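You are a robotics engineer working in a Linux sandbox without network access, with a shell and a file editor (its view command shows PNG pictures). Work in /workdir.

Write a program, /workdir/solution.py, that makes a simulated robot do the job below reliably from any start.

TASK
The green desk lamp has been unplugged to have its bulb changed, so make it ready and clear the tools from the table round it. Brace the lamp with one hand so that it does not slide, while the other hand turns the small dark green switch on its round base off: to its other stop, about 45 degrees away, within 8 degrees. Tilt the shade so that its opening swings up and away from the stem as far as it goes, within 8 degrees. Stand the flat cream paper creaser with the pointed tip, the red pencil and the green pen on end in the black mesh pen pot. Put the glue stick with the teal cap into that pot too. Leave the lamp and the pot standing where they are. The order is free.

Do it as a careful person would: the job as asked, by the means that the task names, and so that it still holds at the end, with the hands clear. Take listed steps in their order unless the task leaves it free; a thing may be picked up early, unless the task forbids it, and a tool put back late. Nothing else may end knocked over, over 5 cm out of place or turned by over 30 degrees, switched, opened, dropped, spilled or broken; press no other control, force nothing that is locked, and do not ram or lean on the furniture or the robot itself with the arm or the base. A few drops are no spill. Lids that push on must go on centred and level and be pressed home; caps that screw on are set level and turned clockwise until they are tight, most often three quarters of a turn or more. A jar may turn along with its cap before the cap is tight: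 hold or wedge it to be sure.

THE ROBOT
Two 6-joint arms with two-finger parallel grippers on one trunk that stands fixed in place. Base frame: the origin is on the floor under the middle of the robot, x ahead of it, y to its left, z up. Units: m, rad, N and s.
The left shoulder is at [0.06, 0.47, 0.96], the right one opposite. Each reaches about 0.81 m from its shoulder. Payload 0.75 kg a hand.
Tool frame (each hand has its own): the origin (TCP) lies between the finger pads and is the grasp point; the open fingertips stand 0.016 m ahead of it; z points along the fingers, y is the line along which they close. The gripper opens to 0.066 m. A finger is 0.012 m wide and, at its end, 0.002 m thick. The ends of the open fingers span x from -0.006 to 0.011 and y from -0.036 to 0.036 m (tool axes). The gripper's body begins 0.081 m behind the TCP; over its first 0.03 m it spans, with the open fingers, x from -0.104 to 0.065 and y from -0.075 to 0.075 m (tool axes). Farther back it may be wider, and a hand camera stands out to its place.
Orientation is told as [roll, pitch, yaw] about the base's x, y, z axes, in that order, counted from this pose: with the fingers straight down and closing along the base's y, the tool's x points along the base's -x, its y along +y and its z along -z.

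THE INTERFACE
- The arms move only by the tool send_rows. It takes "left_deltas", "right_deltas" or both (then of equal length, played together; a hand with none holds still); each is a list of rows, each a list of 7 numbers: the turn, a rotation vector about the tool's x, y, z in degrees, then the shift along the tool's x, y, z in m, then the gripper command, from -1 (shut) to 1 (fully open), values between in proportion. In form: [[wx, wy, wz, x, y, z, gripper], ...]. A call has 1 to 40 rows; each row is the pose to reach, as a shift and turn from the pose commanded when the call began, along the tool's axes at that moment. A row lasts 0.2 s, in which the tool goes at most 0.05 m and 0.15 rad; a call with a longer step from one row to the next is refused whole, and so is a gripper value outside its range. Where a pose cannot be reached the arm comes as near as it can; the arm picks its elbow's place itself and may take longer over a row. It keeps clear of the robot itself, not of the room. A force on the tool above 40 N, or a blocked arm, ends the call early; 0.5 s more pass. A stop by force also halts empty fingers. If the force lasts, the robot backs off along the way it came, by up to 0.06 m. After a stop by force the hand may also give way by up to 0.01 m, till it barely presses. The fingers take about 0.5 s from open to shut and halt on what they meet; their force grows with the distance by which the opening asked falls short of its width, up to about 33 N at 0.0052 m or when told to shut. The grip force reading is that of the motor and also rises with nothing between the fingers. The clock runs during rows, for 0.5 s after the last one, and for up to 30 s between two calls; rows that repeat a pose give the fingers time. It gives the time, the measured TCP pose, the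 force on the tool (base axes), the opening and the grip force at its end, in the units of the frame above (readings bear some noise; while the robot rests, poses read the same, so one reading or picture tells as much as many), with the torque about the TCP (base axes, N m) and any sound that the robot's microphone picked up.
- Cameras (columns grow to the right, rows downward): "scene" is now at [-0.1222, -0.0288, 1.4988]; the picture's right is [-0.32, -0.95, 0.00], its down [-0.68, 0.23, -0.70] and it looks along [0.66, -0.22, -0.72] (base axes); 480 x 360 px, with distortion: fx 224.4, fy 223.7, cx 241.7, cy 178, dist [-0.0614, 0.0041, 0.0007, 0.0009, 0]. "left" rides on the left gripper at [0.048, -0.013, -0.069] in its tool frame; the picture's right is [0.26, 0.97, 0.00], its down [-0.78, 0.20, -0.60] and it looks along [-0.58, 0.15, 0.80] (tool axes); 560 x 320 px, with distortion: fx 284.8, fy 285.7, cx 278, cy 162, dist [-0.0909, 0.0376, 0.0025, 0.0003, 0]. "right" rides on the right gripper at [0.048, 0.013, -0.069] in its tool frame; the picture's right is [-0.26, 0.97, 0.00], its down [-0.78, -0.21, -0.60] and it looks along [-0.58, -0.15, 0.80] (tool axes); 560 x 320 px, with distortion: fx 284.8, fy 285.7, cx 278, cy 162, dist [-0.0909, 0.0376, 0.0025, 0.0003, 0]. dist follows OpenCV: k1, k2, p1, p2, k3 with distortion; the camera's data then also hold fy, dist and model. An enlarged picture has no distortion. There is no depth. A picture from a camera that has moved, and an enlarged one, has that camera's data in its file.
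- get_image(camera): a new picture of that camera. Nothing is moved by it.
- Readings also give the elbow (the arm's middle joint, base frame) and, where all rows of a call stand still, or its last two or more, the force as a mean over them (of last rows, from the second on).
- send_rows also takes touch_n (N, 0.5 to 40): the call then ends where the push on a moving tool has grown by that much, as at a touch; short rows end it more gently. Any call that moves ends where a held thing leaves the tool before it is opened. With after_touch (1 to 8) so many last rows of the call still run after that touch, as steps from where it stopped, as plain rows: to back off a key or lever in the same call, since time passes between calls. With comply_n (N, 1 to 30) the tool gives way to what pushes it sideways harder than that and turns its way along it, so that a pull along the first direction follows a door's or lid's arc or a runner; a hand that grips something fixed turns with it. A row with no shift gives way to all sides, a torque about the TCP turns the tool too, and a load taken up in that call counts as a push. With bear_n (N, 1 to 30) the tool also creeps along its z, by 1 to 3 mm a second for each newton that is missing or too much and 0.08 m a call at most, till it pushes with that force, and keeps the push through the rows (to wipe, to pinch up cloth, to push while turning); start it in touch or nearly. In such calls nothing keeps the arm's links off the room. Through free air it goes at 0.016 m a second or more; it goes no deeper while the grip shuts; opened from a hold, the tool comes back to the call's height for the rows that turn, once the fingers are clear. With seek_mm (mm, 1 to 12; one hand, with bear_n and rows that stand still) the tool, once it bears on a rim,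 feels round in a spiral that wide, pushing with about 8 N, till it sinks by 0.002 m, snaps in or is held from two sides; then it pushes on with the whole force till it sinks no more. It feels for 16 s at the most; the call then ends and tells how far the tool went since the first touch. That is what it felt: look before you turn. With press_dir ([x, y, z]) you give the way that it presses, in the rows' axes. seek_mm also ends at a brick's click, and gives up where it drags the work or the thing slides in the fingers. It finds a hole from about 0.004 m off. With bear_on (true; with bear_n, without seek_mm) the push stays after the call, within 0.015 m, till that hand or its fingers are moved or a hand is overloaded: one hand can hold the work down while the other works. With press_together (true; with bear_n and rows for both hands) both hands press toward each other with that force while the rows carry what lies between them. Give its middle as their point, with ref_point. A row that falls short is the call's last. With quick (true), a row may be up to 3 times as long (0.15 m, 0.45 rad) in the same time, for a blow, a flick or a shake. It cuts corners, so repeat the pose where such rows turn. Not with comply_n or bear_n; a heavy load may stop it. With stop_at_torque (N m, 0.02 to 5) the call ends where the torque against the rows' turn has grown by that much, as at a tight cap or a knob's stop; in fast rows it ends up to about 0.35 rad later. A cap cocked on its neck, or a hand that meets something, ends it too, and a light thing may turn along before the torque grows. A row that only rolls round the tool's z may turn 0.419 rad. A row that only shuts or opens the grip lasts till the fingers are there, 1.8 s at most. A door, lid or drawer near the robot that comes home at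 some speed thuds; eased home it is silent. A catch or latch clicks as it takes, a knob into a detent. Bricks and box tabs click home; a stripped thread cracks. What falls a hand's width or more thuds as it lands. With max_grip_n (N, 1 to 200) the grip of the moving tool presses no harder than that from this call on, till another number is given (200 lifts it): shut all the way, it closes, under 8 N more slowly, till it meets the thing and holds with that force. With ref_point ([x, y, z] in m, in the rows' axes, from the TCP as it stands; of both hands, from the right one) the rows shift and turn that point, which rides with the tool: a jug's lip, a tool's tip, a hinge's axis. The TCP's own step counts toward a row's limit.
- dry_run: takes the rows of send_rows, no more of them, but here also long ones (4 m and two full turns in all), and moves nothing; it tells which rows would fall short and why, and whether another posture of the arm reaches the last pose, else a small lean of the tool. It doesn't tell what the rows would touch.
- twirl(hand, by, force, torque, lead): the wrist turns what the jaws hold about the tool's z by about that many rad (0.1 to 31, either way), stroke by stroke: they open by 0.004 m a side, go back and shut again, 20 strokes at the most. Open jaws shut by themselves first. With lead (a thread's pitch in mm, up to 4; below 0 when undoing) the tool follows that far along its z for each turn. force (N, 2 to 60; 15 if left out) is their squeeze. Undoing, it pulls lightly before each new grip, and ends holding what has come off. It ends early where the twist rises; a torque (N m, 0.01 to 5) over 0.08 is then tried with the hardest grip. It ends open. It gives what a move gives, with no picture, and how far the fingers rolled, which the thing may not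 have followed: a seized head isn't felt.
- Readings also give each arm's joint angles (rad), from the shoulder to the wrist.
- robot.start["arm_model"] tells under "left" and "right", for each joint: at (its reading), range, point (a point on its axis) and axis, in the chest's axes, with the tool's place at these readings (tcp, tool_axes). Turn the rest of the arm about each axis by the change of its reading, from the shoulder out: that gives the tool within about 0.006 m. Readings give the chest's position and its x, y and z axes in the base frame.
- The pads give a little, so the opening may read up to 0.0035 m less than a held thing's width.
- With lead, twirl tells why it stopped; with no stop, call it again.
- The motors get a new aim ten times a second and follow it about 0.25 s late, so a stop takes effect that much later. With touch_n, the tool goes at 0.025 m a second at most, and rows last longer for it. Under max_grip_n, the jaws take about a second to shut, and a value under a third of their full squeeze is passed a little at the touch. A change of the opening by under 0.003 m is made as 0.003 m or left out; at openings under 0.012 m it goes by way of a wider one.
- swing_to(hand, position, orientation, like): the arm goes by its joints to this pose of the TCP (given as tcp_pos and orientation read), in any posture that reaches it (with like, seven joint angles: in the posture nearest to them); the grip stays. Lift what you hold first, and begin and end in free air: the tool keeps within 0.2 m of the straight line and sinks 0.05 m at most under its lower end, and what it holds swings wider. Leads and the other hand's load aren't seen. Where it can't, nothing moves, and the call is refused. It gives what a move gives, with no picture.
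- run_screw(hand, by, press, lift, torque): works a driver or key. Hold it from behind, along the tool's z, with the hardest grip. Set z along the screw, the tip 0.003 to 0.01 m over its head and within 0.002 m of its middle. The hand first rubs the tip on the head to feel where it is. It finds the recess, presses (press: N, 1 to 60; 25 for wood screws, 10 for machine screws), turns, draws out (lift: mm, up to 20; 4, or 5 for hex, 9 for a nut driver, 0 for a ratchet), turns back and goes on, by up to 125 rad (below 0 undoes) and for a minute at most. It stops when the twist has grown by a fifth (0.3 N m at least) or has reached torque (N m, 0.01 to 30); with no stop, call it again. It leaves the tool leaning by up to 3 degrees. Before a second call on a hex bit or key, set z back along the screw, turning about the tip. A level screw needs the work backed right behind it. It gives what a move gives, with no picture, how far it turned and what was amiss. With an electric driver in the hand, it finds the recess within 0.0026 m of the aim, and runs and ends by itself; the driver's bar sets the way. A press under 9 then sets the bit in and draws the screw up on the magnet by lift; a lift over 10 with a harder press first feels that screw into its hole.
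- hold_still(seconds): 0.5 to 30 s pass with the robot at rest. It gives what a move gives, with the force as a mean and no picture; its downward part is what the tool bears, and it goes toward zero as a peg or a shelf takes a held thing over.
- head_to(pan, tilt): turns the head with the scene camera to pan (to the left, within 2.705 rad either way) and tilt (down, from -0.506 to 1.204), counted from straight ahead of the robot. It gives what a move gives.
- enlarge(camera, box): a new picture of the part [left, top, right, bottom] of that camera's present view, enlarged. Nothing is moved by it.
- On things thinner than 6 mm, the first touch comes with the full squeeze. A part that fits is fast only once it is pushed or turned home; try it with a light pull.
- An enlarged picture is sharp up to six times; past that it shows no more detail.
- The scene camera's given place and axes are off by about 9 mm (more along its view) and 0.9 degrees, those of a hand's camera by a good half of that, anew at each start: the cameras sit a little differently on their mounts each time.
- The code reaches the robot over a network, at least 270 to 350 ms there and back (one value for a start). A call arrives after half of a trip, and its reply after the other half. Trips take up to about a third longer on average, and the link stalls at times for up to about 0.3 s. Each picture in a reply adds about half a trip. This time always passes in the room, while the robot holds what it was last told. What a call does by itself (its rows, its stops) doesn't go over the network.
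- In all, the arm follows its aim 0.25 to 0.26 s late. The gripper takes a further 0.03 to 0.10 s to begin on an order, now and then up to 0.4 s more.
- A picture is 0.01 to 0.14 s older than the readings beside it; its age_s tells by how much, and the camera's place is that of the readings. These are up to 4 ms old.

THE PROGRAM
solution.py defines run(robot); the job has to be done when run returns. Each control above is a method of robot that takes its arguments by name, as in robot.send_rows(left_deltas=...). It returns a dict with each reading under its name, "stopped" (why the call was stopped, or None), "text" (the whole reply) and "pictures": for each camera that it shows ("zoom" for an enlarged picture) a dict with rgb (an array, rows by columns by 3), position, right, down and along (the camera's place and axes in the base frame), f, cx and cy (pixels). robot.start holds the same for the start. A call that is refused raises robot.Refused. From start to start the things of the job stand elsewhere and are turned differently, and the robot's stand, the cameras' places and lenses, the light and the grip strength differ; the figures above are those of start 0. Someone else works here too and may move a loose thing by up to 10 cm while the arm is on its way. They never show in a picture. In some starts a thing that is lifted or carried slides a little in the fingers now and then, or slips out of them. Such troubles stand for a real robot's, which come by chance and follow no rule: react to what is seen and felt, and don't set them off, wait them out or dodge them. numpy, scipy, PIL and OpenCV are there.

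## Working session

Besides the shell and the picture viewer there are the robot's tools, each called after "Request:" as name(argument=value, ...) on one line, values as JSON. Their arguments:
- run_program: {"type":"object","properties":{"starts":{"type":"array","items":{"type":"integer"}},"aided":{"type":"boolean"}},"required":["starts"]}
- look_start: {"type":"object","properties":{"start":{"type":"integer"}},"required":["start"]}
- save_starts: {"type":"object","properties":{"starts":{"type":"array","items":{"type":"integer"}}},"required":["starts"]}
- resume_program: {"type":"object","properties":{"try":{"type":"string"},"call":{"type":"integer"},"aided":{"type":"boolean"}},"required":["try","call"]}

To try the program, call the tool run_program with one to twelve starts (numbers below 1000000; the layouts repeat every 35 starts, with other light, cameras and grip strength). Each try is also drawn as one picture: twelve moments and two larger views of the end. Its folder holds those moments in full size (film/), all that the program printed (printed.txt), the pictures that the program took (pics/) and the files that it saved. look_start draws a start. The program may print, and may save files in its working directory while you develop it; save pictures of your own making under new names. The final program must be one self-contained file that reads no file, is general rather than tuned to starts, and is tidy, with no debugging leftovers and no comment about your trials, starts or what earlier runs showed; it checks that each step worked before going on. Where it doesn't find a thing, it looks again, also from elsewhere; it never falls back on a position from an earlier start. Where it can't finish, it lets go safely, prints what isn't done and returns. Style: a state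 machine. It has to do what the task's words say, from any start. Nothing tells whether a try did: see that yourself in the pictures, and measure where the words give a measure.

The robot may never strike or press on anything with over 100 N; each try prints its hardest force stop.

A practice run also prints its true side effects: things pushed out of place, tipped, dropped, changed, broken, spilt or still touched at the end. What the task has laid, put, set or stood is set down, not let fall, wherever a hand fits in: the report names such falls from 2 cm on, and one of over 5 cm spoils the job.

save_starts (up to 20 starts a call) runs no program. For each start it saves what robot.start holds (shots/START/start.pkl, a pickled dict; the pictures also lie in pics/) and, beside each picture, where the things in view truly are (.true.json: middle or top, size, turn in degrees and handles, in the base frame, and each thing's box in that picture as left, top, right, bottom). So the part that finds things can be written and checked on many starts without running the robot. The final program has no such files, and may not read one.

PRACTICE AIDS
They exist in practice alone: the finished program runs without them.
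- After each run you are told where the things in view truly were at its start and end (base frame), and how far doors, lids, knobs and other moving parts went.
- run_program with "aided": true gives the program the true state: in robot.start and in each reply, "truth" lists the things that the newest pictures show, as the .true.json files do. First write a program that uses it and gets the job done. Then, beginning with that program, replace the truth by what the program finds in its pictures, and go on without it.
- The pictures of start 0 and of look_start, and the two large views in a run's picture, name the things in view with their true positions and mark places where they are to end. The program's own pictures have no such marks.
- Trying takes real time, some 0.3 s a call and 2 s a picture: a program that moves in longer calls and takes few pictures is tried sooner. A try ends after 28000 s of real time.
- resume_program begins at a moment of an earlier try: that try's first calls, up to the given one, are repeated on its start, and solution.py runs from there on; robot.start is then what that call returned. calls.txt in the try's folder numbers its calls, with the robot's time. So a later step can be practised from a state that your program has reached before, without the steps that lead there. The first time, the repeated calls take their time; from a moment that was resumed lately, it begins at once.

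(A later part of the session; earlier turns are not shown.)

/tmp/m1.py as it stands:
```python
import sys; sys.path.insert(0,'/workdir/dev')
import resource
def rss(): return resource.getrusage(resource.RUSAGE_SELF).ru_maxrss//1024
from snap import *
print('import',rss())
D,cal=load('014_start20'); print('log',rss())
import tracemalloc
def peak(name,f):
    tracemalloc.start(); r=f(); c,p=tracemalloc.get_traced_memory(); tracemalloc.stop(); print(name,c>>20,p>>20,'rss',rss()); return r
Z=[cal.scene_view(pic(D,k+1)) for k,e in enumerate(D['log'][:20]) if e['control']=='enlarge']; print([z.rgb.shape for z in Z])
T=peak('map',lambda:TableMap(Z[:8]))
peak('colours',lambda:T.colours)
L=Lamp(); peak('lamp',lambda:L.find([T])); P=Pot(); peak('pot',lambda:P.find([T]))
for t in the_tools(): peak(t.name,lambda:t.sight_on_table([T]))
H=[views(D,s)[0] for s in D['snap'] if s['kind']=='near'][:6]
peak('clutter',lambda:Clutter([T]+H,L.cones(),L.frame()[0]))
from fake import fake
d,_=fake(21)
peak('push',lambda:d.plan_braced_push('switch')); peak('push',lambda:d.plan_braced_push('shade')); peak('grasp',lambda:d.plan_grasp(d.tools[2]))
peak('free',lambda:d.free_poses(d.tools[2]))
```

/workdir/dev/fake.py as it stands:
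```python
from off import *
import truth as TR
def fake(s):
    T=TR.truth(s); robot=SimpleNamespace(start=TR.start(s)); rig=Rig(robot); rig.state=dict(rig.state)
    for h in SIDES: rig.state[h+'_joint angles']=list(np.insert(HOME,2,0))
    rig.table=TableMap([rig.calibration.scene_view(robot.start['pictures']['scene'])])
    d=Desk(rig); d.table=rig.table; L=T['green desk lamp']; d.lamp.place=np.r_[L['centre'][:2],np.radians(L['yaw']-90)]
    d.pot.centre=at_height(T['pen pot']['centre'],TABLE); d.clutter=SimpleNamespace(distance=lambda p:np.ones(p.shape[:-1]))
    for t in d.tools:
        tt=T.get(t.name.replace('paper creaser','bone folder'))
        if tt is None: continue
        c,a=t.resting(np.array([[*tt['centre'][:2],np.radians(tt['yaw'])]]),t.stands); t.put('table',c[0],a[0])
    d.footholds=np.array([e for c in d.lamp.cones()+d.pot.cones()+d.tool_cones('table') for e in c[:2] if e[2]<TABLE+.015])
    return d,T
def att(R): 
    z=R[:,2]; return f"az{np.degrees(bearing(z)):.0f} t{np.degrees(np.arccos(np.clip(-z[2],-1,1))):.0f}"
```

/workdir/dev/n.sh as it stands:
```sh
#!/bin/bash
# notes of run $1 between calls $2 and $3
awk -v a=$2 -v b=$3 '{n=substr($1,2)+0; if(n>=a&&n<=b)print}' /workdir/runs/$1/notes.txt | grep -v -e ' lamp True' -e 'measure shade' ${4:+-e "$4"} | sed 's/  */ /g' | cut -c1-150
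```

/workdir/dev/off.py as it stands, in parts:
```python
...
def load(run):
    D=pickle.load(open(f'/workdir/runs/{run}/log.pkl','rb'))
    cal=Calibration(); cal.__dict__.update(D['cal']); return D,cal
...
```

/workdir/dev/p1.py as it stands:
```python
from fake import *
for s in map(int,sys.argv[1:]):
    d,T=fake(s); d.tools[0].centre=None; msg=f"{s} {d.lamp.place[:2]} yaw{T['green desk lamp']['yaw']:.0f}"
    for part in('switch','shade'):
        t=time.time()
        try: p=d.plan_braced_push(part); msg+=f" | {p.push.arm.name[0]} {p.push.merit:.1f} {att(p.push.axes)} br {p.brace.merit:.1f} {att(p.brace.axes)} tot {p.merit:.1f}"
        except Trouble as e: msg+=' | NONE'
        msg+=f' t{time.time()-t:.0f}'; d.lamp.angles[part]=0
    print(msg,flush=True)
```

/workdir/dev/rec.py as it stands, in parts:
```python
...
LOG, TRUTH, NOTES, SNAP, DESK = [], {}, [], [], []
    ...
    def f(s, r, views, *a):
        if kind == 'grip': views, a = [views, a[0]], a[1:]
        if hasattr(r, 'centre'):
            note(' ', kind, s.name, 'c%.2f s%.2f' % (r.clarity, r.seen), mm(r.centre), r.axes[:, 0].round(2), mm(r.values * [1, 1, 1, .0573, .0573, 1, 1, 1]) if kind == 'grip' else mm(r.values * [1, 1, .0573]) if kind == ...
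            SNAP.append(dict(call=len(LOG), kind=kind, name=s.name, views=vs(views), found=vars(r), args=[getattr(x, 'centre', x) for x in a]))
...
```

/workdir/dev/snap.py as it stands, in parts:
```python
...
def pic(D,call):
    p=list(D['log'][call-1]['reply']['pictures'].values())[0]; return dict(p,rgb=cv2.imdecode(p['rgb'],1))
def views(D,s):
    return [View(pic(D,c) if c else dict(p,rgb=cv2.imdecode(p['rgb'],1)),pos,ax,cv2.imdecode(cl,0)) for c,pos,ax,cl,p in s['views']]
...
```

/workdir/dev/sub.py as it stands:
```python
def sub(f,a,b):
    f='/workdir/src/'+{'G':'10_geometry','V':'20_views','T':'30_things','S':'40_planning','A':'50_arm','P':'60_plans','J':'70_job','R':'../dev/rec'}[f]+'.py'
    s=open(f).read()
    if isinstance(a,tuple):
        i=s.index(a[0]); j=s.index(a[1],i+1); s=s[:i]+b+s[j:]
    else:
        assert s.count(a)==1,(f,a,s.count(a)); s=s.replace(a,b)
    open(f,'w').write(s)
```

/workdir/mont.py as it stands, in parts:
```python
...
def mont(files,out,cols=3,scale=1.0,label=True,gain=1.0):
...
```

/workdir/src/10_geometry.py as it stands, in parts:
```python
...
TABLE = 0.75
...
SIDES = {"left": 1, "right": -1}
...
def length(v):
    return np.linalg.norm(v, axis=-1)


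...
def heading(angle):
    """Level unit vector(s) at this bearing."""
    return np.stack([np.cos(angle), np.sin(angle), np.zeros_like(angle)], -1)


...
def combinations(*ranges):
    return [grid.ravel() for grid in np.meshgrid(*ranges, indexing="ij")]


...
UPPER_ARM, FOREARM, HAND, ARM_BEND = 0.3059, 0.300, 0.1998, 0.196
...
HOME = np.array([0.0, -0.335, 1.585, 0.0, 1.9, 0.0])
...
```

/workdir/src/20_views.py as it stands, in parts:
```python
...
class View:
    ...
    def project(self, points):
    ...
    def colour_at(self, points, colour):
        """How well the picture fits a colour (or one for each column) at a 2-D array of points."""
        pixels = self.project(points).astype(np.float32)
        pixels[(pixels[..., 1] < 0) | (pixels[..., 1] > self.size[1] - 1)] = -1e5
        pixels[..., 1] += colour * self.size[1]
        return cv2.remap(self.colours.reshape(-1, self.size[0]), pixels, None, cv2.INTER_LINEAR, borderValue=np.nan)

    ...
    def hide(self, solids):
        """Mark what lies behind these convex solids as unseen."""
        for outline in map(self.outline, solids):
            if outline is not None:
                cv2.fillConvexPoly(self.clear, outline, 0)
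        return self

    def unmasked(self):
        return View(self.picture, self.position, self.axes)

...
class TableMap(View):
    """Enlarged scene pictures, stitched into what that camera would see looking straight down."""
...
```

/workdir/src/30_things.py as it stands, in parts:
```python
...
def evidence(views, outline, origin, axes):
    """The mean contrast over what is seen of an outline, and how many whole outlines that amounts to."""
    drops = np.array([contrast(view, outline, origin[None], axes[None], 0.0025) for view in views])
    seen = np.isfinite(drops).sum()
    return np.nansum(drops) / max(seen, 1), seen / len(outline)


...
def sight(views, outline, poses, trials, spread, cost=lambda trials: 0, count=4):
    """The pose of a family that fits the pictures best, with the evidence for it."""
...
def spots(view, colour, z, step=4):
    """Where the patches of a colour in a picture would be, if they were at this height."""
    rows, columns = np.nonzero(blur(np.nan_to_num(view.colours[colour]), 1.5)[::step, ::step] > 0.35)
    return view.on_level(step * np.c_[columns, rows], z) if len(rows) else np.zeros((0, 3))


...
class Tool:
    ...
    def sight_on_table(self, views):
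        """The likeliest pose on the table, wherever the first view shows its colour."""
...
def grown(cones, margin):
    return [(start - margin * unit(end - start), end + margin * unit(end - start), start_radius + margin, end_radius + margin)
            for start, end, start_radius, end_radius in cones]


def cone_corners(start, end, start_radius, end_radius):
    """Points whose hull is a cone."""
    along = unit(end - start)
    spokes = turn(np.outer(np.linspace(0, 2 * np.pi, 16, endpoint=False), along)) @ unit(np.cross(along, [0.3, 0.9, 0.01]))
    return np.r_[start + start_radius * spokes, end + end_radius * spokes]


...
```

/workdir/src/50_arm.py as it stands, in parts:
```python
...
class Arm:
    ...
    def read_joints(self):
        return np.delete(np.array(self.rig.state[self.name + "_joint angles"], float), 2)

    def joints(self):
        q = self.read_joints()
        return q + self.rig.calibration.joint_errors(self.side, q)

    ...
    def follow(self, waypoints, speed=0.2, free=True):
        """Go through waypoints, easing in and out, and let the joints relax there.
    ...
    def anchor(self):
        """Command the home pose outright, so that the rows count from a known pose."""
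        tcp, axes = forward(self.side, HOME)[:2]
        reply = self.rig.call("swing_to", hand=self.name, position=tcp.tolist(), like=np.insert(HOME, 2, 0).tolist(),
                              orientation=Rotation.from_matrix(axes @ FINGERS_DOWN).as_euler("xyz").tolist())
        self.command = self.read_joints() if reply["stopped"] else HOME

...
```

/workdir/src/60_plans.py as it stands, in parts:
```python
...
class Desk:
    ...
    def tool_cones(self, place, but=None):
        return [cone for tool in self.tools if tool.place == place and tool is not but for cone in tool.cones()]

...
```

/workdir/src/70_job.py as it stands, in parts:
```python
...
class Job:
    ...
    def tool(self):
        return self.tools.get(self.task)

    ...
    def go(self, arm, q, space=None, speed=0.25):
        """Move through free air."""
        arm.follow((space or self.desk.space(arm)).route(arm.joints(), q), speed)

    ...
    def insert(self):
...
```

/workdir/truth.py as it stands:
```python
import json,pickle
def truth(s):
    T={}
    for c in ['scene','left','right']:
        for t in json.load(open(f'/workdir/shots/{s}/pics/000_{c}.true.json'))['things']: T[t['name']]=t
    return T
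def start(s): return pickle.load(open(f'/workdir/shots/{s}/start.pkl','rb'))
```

```bash
cd /workdir/dev; cat > /tmp/ed3.py <<'EOF'
import sys; sys.path.insert(0,'/workdir/dev')
from sub import sub
sub('G',"5 * (UPPER_ARM + FOREARM - 0.008 - length(wrist))","5 * (WRIST_REACH - length(wrist))")
sub('G',"JOINT_LOW = np","# With the elbow any straighter, the joints' friction reads as a large force on the tool.\nWRIST_REACH = 0.588\nJOINT_LOW = np") if False else None
sub('G',"# The wrist's pitch is kept positive","# With the elbow any straighter, the joints' friction reads as a large force on the tool.\nWRIST_REACH = 0.588\n# The wrist's pitch is kept positive")
sub('V',"        pixels = self.project(points).astype(np.float32)\n        image =","        pixels = np.concatenate([self.project(points[k:k + 20]).astype(np.float32) for k in range(0, len(points), 20)])\n        image =")
sub('V',"    return np.stack([x, y, np.full_like(x, z)], -1)","    return np.stack([x, y, np.full_like(x, z)], -1).astype(np.float32)")
sub('V',"total + image * share[..., None], weight + share","total + image * share[..., None], weight + share") 
# background
sub('T',("    def sight_on_table(self","    def sight_nearby"),
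'''    def sight_on_table(self, views, background=None):
        """The likeliest pose on the table, wherever the first view shows its colour and the background doesn't."""
        found = [SimpleNamespace(clarity=0, seen=0)]
        for upright in (False, True)[:1 + self.stands]:
            marks = spots(views[0], self.colour, TABLE + (self.length / 2 + self.colour_at if upright else self.thickness / 2))
            marks = marks[np.all((marks[:, :2] > TableMap.LOW) & (marks[:, :2] < TableMap.HIGH), 1)]
            if background and len(marks):
                marks = marks[~(background.colour_at(marks[:, None], self.colour)[:, 0] > 0.25)]
            if len(marks):
                index, yaw = combinations(np.arange(0, len(marks), 1 + len(marks) // 1500), [0.0] if upright else np.arange(0, 2 * np.pi, 0.09))
                trials = np.c_[(marks[index] - (not upright) * self.colour_at * heading(yaw))[:, :2], yaw]
                best = sight(views, self.outline, partial(self.resting, upright=upright), trials, [0.003, 0.003, 0.04], count=6)
                if background:
                    best.clarity -= max(0, np.prod(evidence([background], self.outline, best.centre, best.axes)))
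                best.clarity *= 1.15 if upright else 1
                found.append(best)
        return max(found, key=lambda one: one.clarity * one.seen)

''')
sub('J',"outside = tool.sight_on_table(table_views)","outside = tool.sight_on_table(table_views, self.desk.background)")
sub('P',"self.table, self.clutter = None, None","self.table, self.background, self.clutter = None, None, None")
sub('J',"        self.desk.footholds = np","""        tools = grown(self.desk.tool_cones("table"), 0.008)
        self.desk.background = self.desk.table.unmasked().hide([cone_corners(*cone) for cone in tools])
        self.desk.footholds = np""")
# anchor after a stop
sub('A',"        self.way_out = []\n","        self.way_out, self.anchored = [], False\n")
sub('A',"                self.command = self.read_joints()\n","                self.command, self.anchored = self.read_joints(), False\n")
sub('A','''        self.command = self.read_joints() if reply["stopped"] else HOME
''','''        self.anchored = not reply["stopped"]
        self.command = HOME if self.anchored else self.read_joints()
''')
sub('J',"""            self.go(arm, HOME)
""","""            self.go(arm, HOME)
        if not arm.anchored:
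            arm.anchor()
""")
sub('J',"""            arm.follow([arm.joints(), HOME], free=False)
            arm.anchor()
""","""            arm.follow([arm.joints(), HOME], free=False)
            arm.anchor()
""")
sub('J',"return self.aim if self.failed == self.insert and self.setbacks < 3 else self.put_down","return self.put_down if self.grasp.takers or self.failed == self.put_down or self.setbacks > 2 else self.aim")
sub('R',"import pickle, time, traceback","import pickle, time, resource")
sub('R',"'cpu%.0f' % time.process_time())","'cpu%.0f' % time.process_time(), 'mb%d' % (resource.getrusage(0).ru_maxrss >> 10))")
sub('R',"        try: return f(self)\n","        open('notes.txt', 'w').write('\\n'.join(NOTES) + '\\n')\n        try: return f(self)\n")
EOF
python3 /tmp/ed3.py; python3 /tmp/m1.py | tail -14; (python3 p1.py $(seq 0 2 34) > /tmp/p1a.txt 2>&1 &) ; timeout 500 python3 p1.py $(seq 1 2 33) > /tmp/p1b.txt 2>&1; sleep 15; cat /tmp/p1a.txt /tmp/p1b.txt | sort -n
```

```text
[(358, 480, 3), (358, 480, 3), (358, 480, 3), (358, 480, 3), (358, 480, 3), (358, 480, 3), (358, 480, 3), (358, 480, 3), (358, 480, 3), (358, 480, 3), (358, 480, 3)]
map 16 49 rss 192
colours 24 72 rss 242
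lamp 0 27 rss 242
pot 0 50 rss 242
glue stick 0 20 rss 242
pen 0 17 rss 242
paper creaser 0 22 rss 242
pencil 0 17 rss 242
clutter 36 127 rss 331
push 1 48 rss 331
push 1 51 rss 331
grasp 0 42 rss 331
free 0 42 rss 331
           ~~~~~~~~~~~~~~~~~~^^^^^^
           ~~~~~~~~~~~~~~~~~~^^^^^^
    try: p=d.plan_braced_push(part); msg+=f" | {p.push.arm.name[0]} {p.push.merit:.1f} {att(p.push.axes)} br {p.brace.merit:.1f} {att(p.brace.axes)} tot {p.merit:.1f}"
    try: p=d.plan_braced_push(part); msg+=f" | {p.push.arm.name[0]} {p.push.merit:.1f} {att(p.push.axes)} br {p.brace.merit:.1f} {att(p.brace.axes)} tot {p.merit:.1f}"
  File "/workdir/dev/p1.py", line 6, in <module>
  File "/workdir/dev/p1.py", line 6, in <module>
  File "<string>", line 1350, in tool_cones
  File "<string>", line 1350, in tool_cones
  File "<string>", line 1360, in space
  File "<string>", line 1360, in space
  File "<string>", line 1429, in push_plans
  File "<string>", line 1429, in push_plans
  File "<string>", line 1445, in plan_braced_push
  File "<string>", line 1445, in plan_braced_push
  File "<string>", line 743, in ends
  File "<string>", line 743, in ends
  File "<string>", line 749, in cones
  File "<string>", line 749, in cones
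Traceback (most recent call last):
Traceback (most recent call last):
TypeError: unsupported operand type(s) for +: 'NoneType' and 'float'
TypeError: unsupported operand type(s) for +: 'NoneType' and 'float'
```

```bash
cd /workdir/dev; sed -i 's/d.tools\[0\].centre=None/d.tools[0].place=None/' p1.py; (python3 p1.py $(seq 0 2 34) > /tmp/p1a.txt 2>&1 &) ; timeout 500 python3 p1.py $(seq 1 2 33) > /tmp/p1b.txt 2>&1; sleep 15; cat /tmp/p1a.txt /tmp/p1b.txt | sort -n
```

```text
0 [ 0.53 -0.03] yaw-90 | l 0.7 az-15 t30 br 2.3 az72 t70 tot 5.0 t1 | r 0.7 az105 t105 br 4.4 az-72 t90 tot 6.3 t4
1 [ 0.469 -0.044] yaw-171 | l 0.5 az-75 t45 br 2.3 az96 t60 tot 4.7 t2 | r 1.4 az30 t105 br 4.2 az-84 t90 tot 7.0 t5
2 [ 0.58 -0.03] yaw-90 | l 0.9 az-60 t30 br 2.2 az60 t70 tot 5.3 t3 | r 0.1 az90 t105 br 4.3 az-60 t90 tot 5.7 t3
3 [ 0.506 -0.047] yaw-2 | l 2.0 az-30 t60 br 2.3 az84 t70 tot 6.4 t6 | r -0.1 az15 t90 br 4.6 az-84 t90 tot 5.6 t5
4 [ 0.547 -0.035] yaw135 | r 1.5 az60 t60 br 2.1 az-60 t70 tot 5.7 t2 | l 1.7 az-15 t105 br 4.6 az72 t90 tot 7.5 t6
5 [ 0.59  -0.047] yaw-5 | l 1.6 az-30 t60 br 2.1 az72 t60 tot 5.9 t2 | r -0.3 az15 t90 br 4.2 az-72 t90 tot 5.2 t3
6 [ 0.544 -0.055] yaw163 | r 0.7 az60 t45 br 2.0 az-36 t70 tot 3.9 t0 | r 1.5 az15 t90 br 3.8 az-84 t90 tot 6.8 t4
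7 [0.58 0.02] yaw-90 | l 0.9 az-15 t30 br 1.8 az72 t70 tot 5.0 t1 | l -0.1 az-75 t105 br 4.1 az60 t90 tot 5.3 t3
8 [0.531 0.005] yaw-176 | l 1.0 az-60 t45 br 2.3 az72 t60 tot 4.8 t1 | r 1.5 az30 t105 br 4.1 az-84 t90 tot 7.0 t4
9 [ 0.53 -0.03] yaw-90 | l 1.4 az-60 t30 br 2.3 az72 t70 tot 5.8 t2 | r 0.7 az105 t105 br 4.4 az-72 t90 tot 6.3 t5
10 [ 0.519 -0.068] yaw-147 | l 0.7 az-30 t60 br 1.9 az96 t80 tot 4.8 t1 | r 1.8 az75 t105 br 4.1 az-72 t90 tot 7.3 t3
11 [ 0.463 -0.016] yaw175 | r 0.7 az90 t60 br 2.3 az-84 t60 tot 5.1 t2 | r 1.8 az30 t105 br 4.2 az-84 t90 tot 7.3 t6
12 [ 0.519 -0.074] yaw21 | r 2.1 az-15 t60 br 1.6 az-72 t70 tot 6.1 t2 | r -0.0 az15 t90 br 4.5 az-84 t90 tot 5.6 t3
13 [0.48 0.02] yaw-90 | l 1.9 az-90 t15 br 2.3 az72 t70 tot 6.2 t2 | r 1.0 az105 t105 br 4.5 az-96 t90 tot 6.7 t4
14 [ 0.464 -0.076] yaw6 | l 1.9 az-30 t60 br 2.3 az96 t70 tot 6.3 t3 | r -0.0 az0 t90 br 4.5 az-96 t90 tot 5.6 t4
15 [ 0.412 -0.003] yaw105 | r 2.2 az60 t60 br 2.3 az-96 t70 tot 6.6 t2 | l 1.6 az-30 t105 br 4.5 az72 t70 tot 7.4 t7
16 [0.455 0.092] yaw-171 | l 0.8 az-105 t30 br 2.2 az72 t70 tot 5.2 t1 | r 1.4 az45 t90 br 4.2 az-84 t90 tot 6.9 t6
17 [ 0.474 -0.016] yaw156 | r 1.3 az75 t60 br 2.3 az-24 t70 tot 5.7 t2 | l 1.6 az0 t105 br 4.6 az84 t90 tot 7.4 t5
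18 [0.48 0.02] yaw-90 | l 1.9 az-90 t15 br 2.3 az72 t70 tot 6.2 t2 | r 1.0 az105 t105 br 4.5 az-96 t90 tot 6.7 t4
19 [ 0.503 -0.061] yaw-81 | l 1.6 az-105 t45 br 2.3 az12 t70 tot 6.0 t2 | r 0.7 az105 t105 br 4.4 az-24 t90 tot 6.4 t4
20 [ 0.48 -0.03] yaw-90 | l 1.4 az-45 t15 br 2.3 az84 t70 tot 5.7 t2 | r 1.2 az105 t105 br 4.4 az-84 t90 tot 6.9 t4
21 [ 0.532 -0.057] yaw102 | r 2.0 az60 t60 br 2.1 az-36 t70 tot 6.2 t1 | l 1.4 az-30 t105 br 4.5 az72 t80 tot 7.1 t3
22 [ 0.489 -0.015] yaw106 | r 2.2 az60 t60 br 2.3 az-24 t70 tot 6.6 t1 | l 1.4 az-30 t105 br 4.6 az60 t80 tot 7.2 t4
23 [ 0.491 -0.1  ] yaw-176 | r 1.0 az90 t45 br 2.0 az-72 t60 tot 4.9 t1 | r 1.5 az60 t90 br 4.1 az-72 t90 tot 6.9 t4
24 [ 0.573 -0.056] yaw162 | r -0.2 az60 t60 br 1.2 az-24 t90 tot 3.5 t0 | r 1.5 az15 t90 br 3.3 az-72 t70 tot 6.5 t3
25 [ 0.53  -0.063] yaw-90 | l 1.2 az-60 t30 br 2.3 az72 t70 tot 5.6 t2 | r 0.9 az105 t105 br 4.3 az-36 t90 tot 6.5 t3
26 [ 0.567 -0.13 ] yaw16 | r 2.2 az-30 t60 br 0.8 az-60 t90 tot 5.7 t1 | r -0.1 az15 t90 br 3.6 az-60 t90 tot 5.1 t2
27 [ 0.534 -0.059] yaw-96 | l 1.1 az-60 t30 br 2.3 az72 t70 tot 5.5 t2 | r 1.1 az105 t105 br 4.3 az-60 t90 tot 6.7 t3
28 [ 0.53 -0.03] yaw-90 | l 1.3 az-60 t30 br 2.3 az72 t70 tot 5.7 t2 | r 0.7 az105 t105 br 4.4 az-72 t90 tot 6.3 t3
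29 [ 0.53 -0.03] yaw-90 | l 1.4 az-60 t30 br 2.3 az72 t70 tot 5.8 t2 | r 0.7 az105 t105 br 4.4 az-72 t90 tot 6.3 t3
30 [ 0.468 -0.084] yaw149 | r 1.9 az60 t30 br 2.2 az-36 t70 tot 6.1 t1 | l 1.3 az-15 t105 br 4.6 az72 t90 tot 7.1 t4
31 [ 0.425 -0.015] yaw179 | r 1.1 az90 t60 br 2.3 az-24 t70 tot 5.4 t1 | r 1.7 az30 t105 br 4.2 az-72 t90 tot 7.1 t5
32 [ 0.48 -0.03] yaw-90 | l 1.7 az-90 t30 br 2.3 az84 t70 tot 6.0 t2 | r 1.2 az105 t105 br 4.4 az-60 t80 tot 6.9 t4
33 [ 0.51  -0.012] yaw112 | r 2.1 az60 t60 br 2.3 az-24 t70 tot 6.5 t1 | l 1.6 az-15 t105 br 4.5 az96 t80 tot 7.3 t4
34 [ 0.58 -0.03] yaw-90 | l 0.9 az-60 t30 br 2.2 az60 t70 tot 5.2 t1 | r 0.1 az90 t105 br 4.3 az-60 t90 tot 5.7 t2
```

```bash
cd /workdir; cat src/*.py dev/rec.py > solution.py; python3 -c "import solution"
```

```text
(no output)
```

Request:
run_program(starts=[8,9,13,19,34,21,24], aided=true)

```text
start 8: the program ran to its end; ended at 714 s after 242 calls; force stops 0; side effects: none; picture: runs/015_start8/film.png
truly, at the start (base frame, m): green desk lamp middle [0.531, 0.005, 0.939], turned -176.0 degrees; lamp switch middle [0.599, 0.028, 0.79], turned to 45.0 degrees (shut 0.0, open 45.0); lamp shade middle [0.508, 0.041, 1.063], turned to 0.1 degrees (shut -35.0, open 20.0); bone folder middle [0.447, -0.242, 0.752], turned -151.0 degrees; pen pot middle [0.456, 0.353, 0.799], turned 145.0 degrees; pencil middle [0.34, 0.15, 0.754], turned -124.0 degrees; pen middle [0.329, -0.025, 0.755], turned -94.0 degrees; glue stick middle [0.409, -0.06, 0.798], turned -109.0 degrees
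truly, at the end (base frame, m): green desk lamp middle [0.531, 0.005, 0.939], turned -176.0 degrees; lamp shade middle [0.507, 0.071, 1.095], turned to -34.7 degrees (shut -35.0, open 20.0); bone folder middle [0.484, 0.344, 0.838], turned 32.0 degrees; pen pot middle [0.456, 0.353, 0.799], turned 145.0 degrees; pencil middle [0.477, 0.367, 0.838], turned -27.0 degrees; pen middle [0.456, 0.348, 0.813], turned 54.0 degrees; glue stick middle [0.44, 0.356, 0.802], turned -152.0 degrees
truly, parts that move: lamp switch turns from 0 (shut) to 45 (open) degrees: 45 at the start, 0 to 45 on the way, -0 at the end; lamp shade turns from -35 (shut) to 20 (open) degrees: 0.1 at the start, -35 to 0.7 on the way, -34.7 at the end; glue gun switch slides from 0 (shut) to 7 (open) mm: 0 at the start, 0 to 0 on the way, 0 at the end; glue gun trigger slides from 0 (shut) to 12 (open) mm: -0 at the start, -0 to -0 on the way, -0 at the end
The job is done.

start 9: the program ran to its end; ended at 796 s after 282 calls; force stops 0; side effects: none; picture: runs/015_start9/film.png
truly, at the start (base frame, m): green desk lamp middle [0.53, -0.03, 0.939], turned -90.0 degrees; lamp shade middle [0.492, -0.05, 1.063], turned to 0.1 degrees (shut -35.0, open 20.0); bone folder middle [0.463, -0.255, 0.752], turned -133.0 degrees; pen pot middle [0.478, 0.254, 0.799], turned 21.0 degrees; pencil middle [0.335, 0.082, 0.754], turned -117.0 degrees; pen middle [0.327, -0.051, 0.755], turned 32.0 degrees; glue stick middle [0.438, -0.155, 0.798], turned 20.0 degrees
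truly, at the end (base frame, m): green desk lamp middle [0.533, -0.031, 0.939], turned -91.0 degrees; lamp switch middle [0.508, 0.044, 0.782], turned to -0.0 degrees (shut 0.0, open 45.0); lamp shade middle [0.466, -0.049, 1.095], turned to -34.5 degrees (shut -35.0, open 20.0); bone folder middle [0.466, 0.242, 0.825], turned 75.0 degrees; pen pot middle [0.478, 0.254, 0.799], turned 21.0 degrees; pencil middle [0.496, 0.23, 0.838], turned 90.0 degrees; pen middle [0.482, 0.235, 0.821], turned -66.0 degrees; glue stick middle [0.497, 0.264, 0.802], turned 48.0 degrees
truly, parts that move: lamp shade turns from -35 (shut) to 20 (open) degrees: 0.1 at the start, -34.9 to 0.9 on the way, -34.5 at the end; lamp switch turns from 0 (shut) to 45 (open) degrees: 45 at the start, 0 to 45 on the way, -0 at the end
Setback in take: the left arm was stopped: stopped in row 11 (left hand): the held thing left the tool; the commanded pose is now the measured one.
The job is done.

start 13: the program ran to its end; ended at 713 s after 251 calls; force stops 0; side effects: none; picture: runs/015_start13/film.png
truly, at the start (base frame, m): green desk lamp middle [0.48, 0.02, 0.939], turned -90.0 degrees; lamp shade middle [0.442, 0.0, 1.063], turned to 0.1 degrees (shut -35.0, open 20.0); bone folder middle [0.403, -0.203, 0.752], turned -108.0 degrees; pen pot middle [0.362, 0.314, 0.799], turned 88.0 degrees; pencil middle [0.382, 0.198, 0.754], turned 0.0 degrees; pen middle [0.301, 0.02, 0.755], turned 147.0 degrees; glue stick middle [0.314, -0.113, 0.798], turned -148.0 degrees
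truly, at the end (base frame, m): green desk lamp middle [0.483, 0.02, 0.939], turned -90.0 degrees; lamp shade middle [0.416, 0.001, 1.095], turned to -34.2 degrees (shut -35.0, open 20.0); bone folder middle [0.349, 0.337, 0.835], turned -75.0 degrees; pen pot middle [0.362, 0.314, 0.799], turned 88.0 degrees; pencil middle [0.385, 0.304, 0.83], turned 103.0 degrees; pen middle [0.374, 0.31, 0.814], turned -77.0 degrees; glue stick middle [0.361, 0.296, 0.803], turned -36.0 degrees
truly, parts that move: lamp shade turns from -35 (shut) to 20 (open) degrees: 0.1 at the start, -35 to 0.9 on the way, -34.2 at the end; lamp switch turns from 0 (shut) to 45 (open) degrees: 45 at the start, 0 to 45 on the way, -0 at the end
The job is done.

start 19: the program ran to its end; ended at 839 s after 292 calls; force stops 0; side effects: none; picture: runs/015_start19/film.png
truly, at the start (base frame, m): green desk lamp middle [0.503, -0.061, 0.939], turned -81.0 degrees; lamp switch middle [0.475, 0.004, 0.79], turned to 45.0 degrees (shut 0.0, open 45.0); lamp shade middle [0.469, -0.087, 1.063], turned to 0.1 degrees (shut -35.0, open 20.0); bone folder middle [0.518, -0.28, 0.752], turned 77.0 degrees; pen pot middle [0.495, 0.339, 0.799], turned -167.0 degrees; pencil middle [0.456, 0.129, 0.754], turned 41.0 degrees; pen middle [0.313, 0.018, 0.755], turned 64.0 degrees; glue stick middle [0.302, -0.158, 0.798], turned -132.0 degrees
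truly, at the end (base frame, m): green desk lamp middle [0.503, -0.06, 0.939], turned -82.0 degrees; lamp switch middle [0.467, 0.01, 0.782], turned to -0.0 degrees (shut 0.0, open 45.0); lamp shade middle [0.441, -0.088, 1.094], turned to -33.7 degrees (shut -35.0, open 20.0); bone folder middle [0.469, 0.352, 0.836], turned -53.0 degrees; pen pot middle [0.495, 0.339, 0.799], turned -167.0 degrees; pencil middle [0.513, 0.355, 0.829], turned -85.0 degrees; pen middle [0.508, 0.339, 0.813], turned -58.0 degrees; glue stick middle [0.496, 0.324, 0.803], turned 78.0 degrees
truly, parts that move: lamp switch turns from 0 (shut) to 45 (open) degrees: 45 at the start, 0 to 45 on the way, -0 at the end; lamp shade turns from -35 (shut) to 20 (open) degrees: 0.1 at the start, -35 to 0.7 on the way, -33.7 at the end; glue gun switch slides from 0 (shut) to 7 (open) mm: 0 at the start, 0 to 0 on the way, 0 at the end
Setback in take: the fingers missed the pen.
The job is done.

start 34: the program ran to its end; ended at 916 s after 319 calls; force stops 1, the hardest at 40 N; side effects: none; picture: runs/015_start34/film.png
truly, at the start (base frame, m): green desk lamp middle [0.58, -0.03, 0.939], turned -90.0 degrees; lamp switch middle [0.562, 0.039, 0.79], turned to 45.0 degrees (shut 0.0, open 45.0); lamp shade middle [0.542, -0.05, 1.063], turned to 0.1 degrees (shut -35.0, open 20.0); bone folder middle [0.516, -0.316, 0.752], turned -160.0 degrees; pen pot middle [0.484, 0.215, 0.799], turned 113.0 degrees; pencil middle [0.396, 0.22, 0.754], turned -91.0 degrees; pen middle [0.386, -0.035, 0.755], turned 43.0 degrees; glue stick middle [0.401, -0.147, 0.798], turned 135.0 degrees
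truly, at the end (base frame, m): green desk lamp middle [0.58, -0.033, 0.939], turned -87.0 degrees; lamp switch middle [0.55, 0.041, 0.782], turned to -0.0 degrees (shut 0.0, open 45.0); lamp shade middle [0.514, -0.055, 1.095], turned to -34.8 degrees (shut -35.0, open 20.0); bone folder middle [0.476, 0.208, 0.827], turned 66.0 degrees; pen pot middle [0.484, 0.215, 0.799], turned 113.0 degrees; pencil middle [0.467, 0.207, 0.826], turned 64.0 degrees; pen middle [0.49, 0.214, 0.813], turned -155.0 degrees; glue stick middle [0.494, 0.196, 0.802], turned -117.0 degrees
truly, parts that move: lamp switch turns from 0 (shut) to 45 (open) degrees: 45 at the start, 0 to 45 on the way, -0 at the end; lamp shade turns from -35 (shut) to 20 (open) degrees: 0.1 at the start, -35 to 4.9 on the way, -34.8 at the end
Setback in push: the left arm was stopped: stopped in row 5 (left hand): the force on the tool passed its limit at 40 N (the readings are from after the stop); the commanded pose is now the measured one.
The job is done.

start 21: the program ran to its end; ended at 789 s after 284 calls; force stops 0; side effects: bone folder on the floor; bone folder was dropped, not set down; picture: runs/015_start21/film.png
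truly, at the start (base frame, m): green desk lamp middle [0.532, -0.057, 0.941], turned 102.0 degrees; lamp shade middle [0.566, -0.029, 1.062], turned to 2.0 degrees (shut -35.0, open 20.0); bone folder middle [0.487, -0.226, 0.752], turned -31.0 degrees; pen pot middle [0.54, 0.243, 0.799], turned 160.0 degrees; pencil middle [0.407, 0.245, 0.754], turned 62.0 degrees; pen middle [0.344, 0.009, 0.755], turned -93.0 degrees; glue stick middle [0.356, -0.233, 0.798], turned -33.0 degrees
truly, at the end (base frame, m): green desk lamp middle [0.53, -0.054, 0.941], turned 97.0 degrees; lamp shade middle [0.598, -0.026, 1.096], turned to -34.7 degrees (shut -35.0, open 20.0); pen pot middle [0.54, 0.243, 0.799], turned 160.0 degrees; pencil middle [0.56, 0.233, 0.828], turned 105.0 degrees; pen middle [0.546, 0.241, 0.813], turned 113.0 degrees; glue stick middle [0.533, 0.225, 0.802], turned -87.0 degrees
truly, parts that move: lamp shade turns from -35 (shut) to 20 (open) degrees: 2 at the start, -35 to 2.7 on the way, -34.7 at the end; lamp switch turns from 0 (shut) to 45 (open) degrees: 45 at the start, 0 to 45 on the way, -0 at the end; glue gun trigger slides from 0 (shut) to 12 (open) mm: -0 at the start, -0 to -0 on the way, -0 at the end; glue gun switch slides from 0 (shut) to 7 (open) mm: 0 at the start, 0 to 0 on the way, 0 at the end
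Setback in put_down: the right arm was stopped: stopped in row 17 (right hand): the held thing left the tool; the commanded pose is now the measured one.
Setback in search: the paper creaser is not to be seen.
Setback in search: the paper creaser is not to be seen.
Not done: the paper creaser is not in the pot.

start 24: the program ran to its end; ended at 1719 s after 565 calls; force stops 1, the hardest at 40 N; side effects: none; picture: runs/015_start24/film.png
truly, at the start (base frame, m): green desk lamp middle [0.573, -0.056, 0.943], turned 162.0 degrees; lamp shade middle [0.566, -0.01, 1.063], turned to 1.7 degrees (shut -35.0, open 20.0); bone folder middle [0.447, -0.293, 0.752], turned -140.0 degrees; pen pot middle [0.366, 0.233, 0.799], turned 170.0 degrees; pencil middle [0.354, 0.133, 0.754], turned -173.0 degrees; pen middle [0.36, 0.029, 0.755], turned -81.0 degrees; glue stick middle [0.384, -0.107, 0.798], turned -15.0 degrees
truly, at the end (base frame, m): green desk lamp middle [0.525, -0.05, 0.942], turned 160.0 degrees; lamp switch middle [0.594, -0.061, 0.792], turned to 45.0 degrees (shut 0.0, open 45.0); lamp shade middle [0.53, 0.024, 1.096], turned to -34.7 degrees (shut -35.0, open 20.0); bone folder middle [0.365, 0.208, 0.839], turned -171.0 degrees; pen pot middle [0.366, 0.233, 0.799], turned 170.0 degrees; glue stick middle [0.355, 0.252, 0.802], turned 95.0 degrees
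truly, parts that move: lamp shade turns from -35 (shut) to 20 (open) degrees: 1.7 at the start, -35 to 20 on the way, -34.7 at the end; glue gun trigger slides from 0 (shut) to 12 (open) mm: -0 at the start, -0 to -0 on the way, -0 at the end; lamp switch turns from 0 (shut) to 45 (open) degrees: 45 at the start, 45 to 45 on the way, 45 at the end; glue gun switch slides from 0 (shut) to 7 (open) mm: 0 at the start, 0 to 0 on the way, 0 at the end
Setback in brace: the lamp has been moved.
Setback in brace: the lamp has been moved.
Setback in push: the lamp has been moved.
Setback in push: the left arm was stopped: stopped in row 7 (left hand): the force on the tool passed its limit at 40 N (the readings are from after the stop); the commanded pose is now the measured one.
Not done: the switch is not at its stop; the shade is not at its stop.
```

```bash
cd /workdir; grep -e '==' -e '!!' runs/015_start24/notes.txt | head -70 | cut -c1-50 | paste - - -; dev/n.sh 015_start24 1 40 'table p' | grep -v '^#[0-9]* [lr] ' ; grep -m8 ' lamp ' runs/015_start24/notes.txt
```

```text
#0 == calibrate None t0 cpu1 mb86	#38 == choose None t91 cpu36 mb670	#38 == reach glue stick t91 cpu36 mb670
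#42 == take glue stick t127 cpu45 mb670	#50 == aim glue stick t144 cpu47 mb670	#53 == insert glue stick t154 cpu50 mb670
#57 == release glue stick t164 cpu52 mb670	#60 == check_pot glue stick t175 cpu52 mb670	#68 == choose glue stick t187 cpu57 mb670
#68 == brace switch t187 cpu57 mb670	#73 !! the lamp has been moved	#73 == recover switch t207 cpu59 mb670
#74 == review switch t211 cpu59 mb670	#79 == choose switch t222 cpu61 mb670	#79 == brace switch t222 cpu61 mb670
#87 == push switch t250 cpu64 mb670	#102 == check_part switch t290 cpu65 mb670	#114 == review switch t332 cpu67 mb670
#117 == choose switch t332 cpu70 mb670	#117 == brace switch t332 cpu70 mb670	#121 !! the lamp has been moved
#121 == recover switch t348 cpu72 mb670	#122 == review switch t352 cpu72 mb670	#127 == choose switch t363 cpu75 mb670
#127 == brace shade t363 cpu75 mb670	#134 == push shade t390 cpu80 mb670	#139 !! the lamp has been moved
#139 == recover shade t403 cpu80 mb670	#140 == review shade t407 cpu80 mb670	#148 == choose shade t432 cpu86 mb670
#148 == brace shade t432 cpu86 mb670	#154 == push shade t460 cpu91 mb670	#167 == check_part shade t504 cpu92 mb670
#179 == review shade t544 cpu95 mb670	#182 == choose shade t544 cpu100 mb670	#182 == brace shade t544 cpu100 mb670
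#189 == push shade t575 cpu105 mb670	#202 == check_part shade t614 cpu107 mb670	#206 == review shade t626 cpu108 mb670
#212 == choose shade t641 cpu111 mb670	#212 == reach pen t641 cpu111 mb670	#216 == take pen t656 cpu115 mb670
#222 == aim pen t669 cpu117 mb670	#225 == insert pen t680 cpu120 mb670	#229 == release pen t690 cpu122 mb670
#232 == check_pot pen t700 cpu122 mb670	#240 == choose pen t711 cpu127 mb670	#240 == reach paper creaser t711 cpu127 mb670
#244 == take paper creaser t732 cpu135 mb670	#250 == aim paper creaser t746 cpu137 mb670	#254 == insert paper creaser t765 cpu140 mb670
#260 == release paper creaser t779 cpu142 mb670	#263 == check_pot paper creaser t791 cpu142 mb670	#272 == choose paper creaser t811 cpu149 mb670
#272 == reach pencil t811 cpu149 mb670	#276 == take pencil t832 cpu154 mb670	#282 == aim pencil t845 cpu155 mb670
#286 == insert pencil t862 cpu159 mb670	#290 == release pencil t872 cpu161 mb670	#293 == check_pot pencil t883 cpu161 mb670
#301 == choose pencil t894 cpu168 mb670	#301 == brace switch t894 cpu168 mb670	#309 == push switch t927 cpu170 mb670
#321 == check_part switch t963 cpu172 mb670	#332 == review switch t1008 cpu173 mb670	#335 == choose switch t1008 cpu175 mb670
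#335 == brace switch t1008 cpu175 mb670	#343 == push switch t1036 cpu177 mb670	#357 == check_part switch t1078 cpu178 mb670
#368 == review switch t1123 cpu180 mb670		
#16 pot True [349,255,750] [0.274 1. ] T[366,233,799] y170 t0
#17 table glue stick c0.89 s1.00 [366,-86,798] [ 0. -0. 1.] T[384,-107,798] y-15 t0
#17 inpot glue stick c0.06 s1.00 [351,261,797] [ 0.43 0.13 -0.9 ] T[384,-107,798] y-15 t0
#17 inpot pen c0.26 s1.00 [340,251,812] [-0.52 -0.25 0.82] T[360,29,755] y-81 t0
#17 inpot paper creaser c0.21 s1.00 [335,251,823] [ 0.55 0.2 -0.81] T[447,-293,752] y-140 t0
#17 inpot pencil c0.05 s1.00 [371,241,839] [-0.11 -0.13 0.98] T[354,133,754] y-173 t0
#20 look 1 True [-5,-8,3]
#22 look 1 True [6,3,1]
#25 look 1 True [0,0,-1]
#30 look -1 True [-2,-1,2]
#32 look -1 True [-2,0,0]
#34 look -1 True [0,-1,0]
#37 pot True [367,230,750] [0.312 1. ] T[366,233,799] y170 t0
#38 table glue stick c0.90 s1.00 [381,-109,798] [ 0. -0. 1.] T[384,-107,798] y-15 t0
#38 == choose None t91 cpu36 mb670
#38 == reach glue stick t91 cpu36 mb670
#38 grasp l az-67 t30 2.76 [21,0,39]
#66   lamp True [575,-70] 114.35 T[573,-56,943] y162 t3
#73   lamp False [574,-69] 113.54 T[573,-56,943] y162 t3
#73 !! the lamp has been moved
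#78   lamp True [574,-69] 113.89 T[573,-56,943] y162 t3
#84   lamp True [573,-69] 114.44 T[573,-56,943] y162 t3
#91   lamp True [578,-67] 112.87 T[573,-55,943] y162 t3
#116   lamp True [577,-67] 113.27 T[573,-56,943] y162 t3
#121   lamp False [576,-66] 113.03 T[573,-56,943] y162 t3
```

View /workdir/runs/015_start24/film.png

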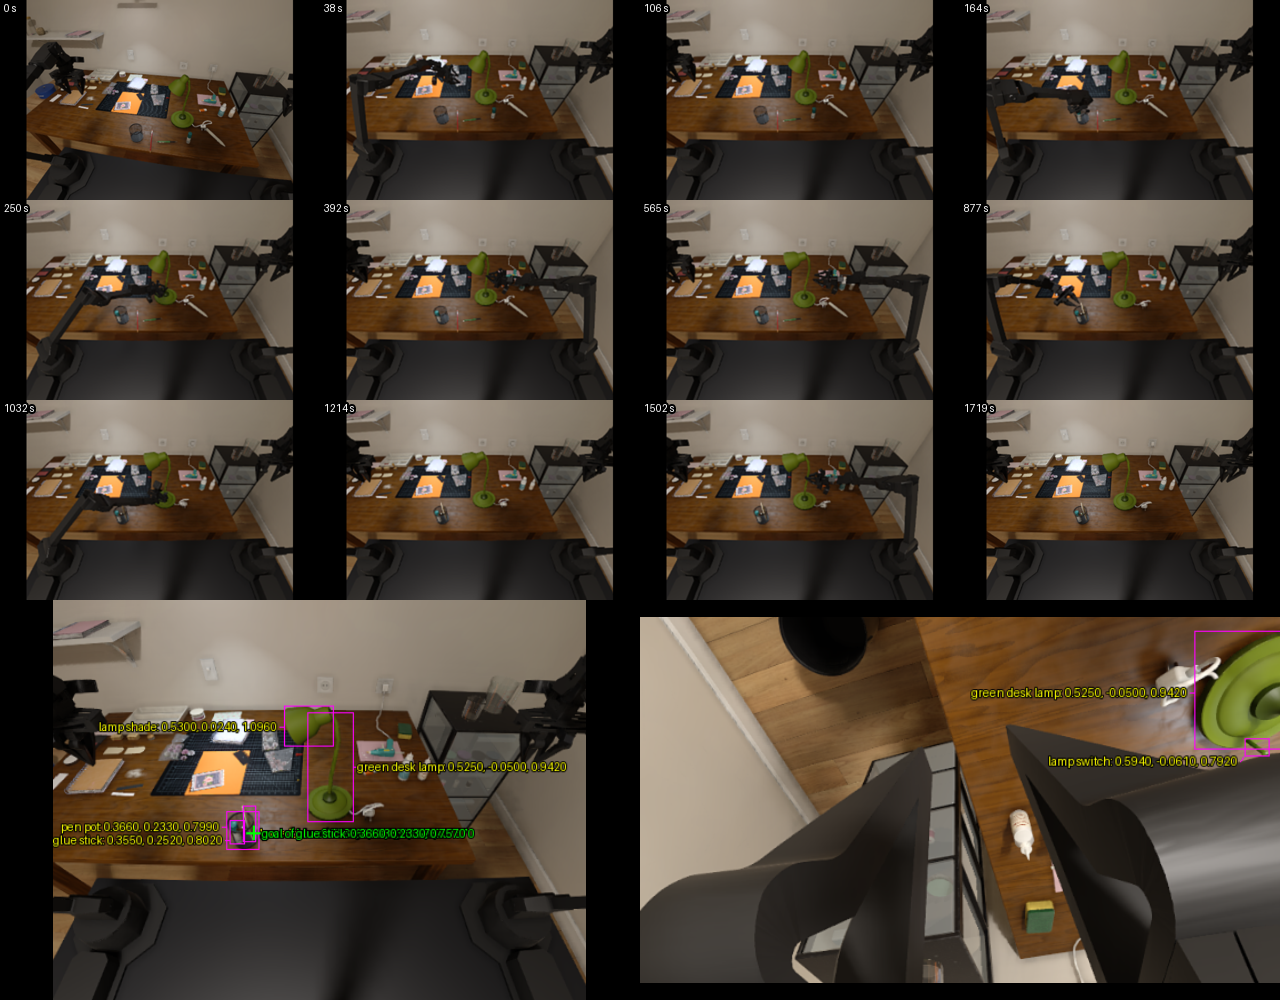

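```bash
cd /workdir; python3 - <<'EOF'
import truth as TR
for s in range(40):
    T=TR.truth(s); L=T['green desk lamp']
    if L['tilt']>0 or abs(L['centre'][2]-.939)>.0006: print(s,L['centre'],L['yaw'],L['tilt'],T['lamp shade'].get('now'), T['lamp shade']['centre'])
print(T['green desk lamp'])
EOF
grep -h ' lamp ' runs/015_start21/notes.txt | head -30 | cut -c1-70; grep -h ' lamp ' runs/015_start24/notes.txt | awk '{print $NF}' | uniq -c
cd dev; cat > /tmp/v1.py <<'EOF'
import sys; sys.path.insert(0,'/workdir/dev')
from snap import *
D,cal=load('015_start24')
s=[s for s in D['snap'] if s['kind']=='pot' and s['call']==37][0]
ims=[]
for k,e in enumerate(D['log'][:38]):
    if e['control']=='get_image' and e['kw']['camera'] in SIDES and k+1 in (22,25,32,34):
        ims.append((255*(pic(D,k+1)['rgb'][...,::-1]/255.)**.7).astype(np.uint8))
mont(ims,'/workdir/v/a.png',2)
EOF
rm -f ../v/a.png; python3 /tmp/v1.py
```

```text
4 [0.547, -0.035, 0.941] 135.0 1 2.5 [0.559, 0.005, 1.062]
15 [0.412, -0.003, 0.941] 105.0 1 1.9 [0.444, 0.026, 1.062]
21 [0.532, -0.057, 0.941] 102.0 1 2.0 [0.566, -0.029, 1.062]
22 [0.489, -0.015, 0.941] 106.0 1 1.4 [0.521, 0.015, 1.063]
24 [0.573, -0.056, 0.943] 162.0 3 1.7 [0.566, -0.01, 1.063]
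33 [0.51, -0.012, 0.941] 112.0 1 1.0 [0.539, 0.021, 1.063]
39 [0.547, -0.035, 0.941] 135.0 1 2.5 [0.559, 0.005, 1.062]
{'name': 'green desk lamp', 'centre': [0.547, -0.035, 0.941], 'size': [0.171, 0.171, 0.379], 'yaw': 135.0, 'tilt': 1, 'foot_top_z': [0.75, 1.132], 'box': [512, 34, 565, 119]}
#59   lamp True [528,-56] 100.88 T[532,-57,941] y102 t1
#89   lamp True [527,-56] 101.27 T[532,-57,941] y102 t1
#96   lamp True [527,-57] 102.20 T[532,-57,941] y102 t1
#104   lamp True [526,-55] 100.45 T[532,-58,941] y100 t2
#121   lamp True [527,-55] 99.39 T[532,-56,941] y99 t1
#126   lamp True [527,-56] 98.00 T[532,-56,941] y99 t1
#135   lamp True [527,-57] 99.91 T[528,-57,942] y100 t1
#155   lamp True [525,-53] 97.60 T[530,-54,941] y97 t1
#184   lamp True [525,-53] 97.12 T[530,-54,941] y97 t1
#202   lamp True [525,-53] 95.52 T[530,-54,941] y97 t1
#208   lamp True [525,-53] 95.36 T[530,-54,941] y97 t1
#228   lamp True [525,-53] 94.88 T[530,-54,941] y97 t1
#257   lamp True [525,-52] 95.02 T[530,-54,941] y97 t1
#264   lamp True [525,-52] 95.22 T[530,-54,941] y97 t1
#283   lamp True [525,-52] 95.21 T[530,-54,941] y97 t1
      2 t3
      1 moved
      5 t3
      1 moved
      2 t3
      1 t2
      1 moved
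      2 t2
      1 t3
      2 t0
      1 t1
      6 t2
      2 t0
      3 t1
      4 t2
      2 t0
      1 t1
      2 t0
      1 t1
      2 t0
      3 t1
      2 t2
```

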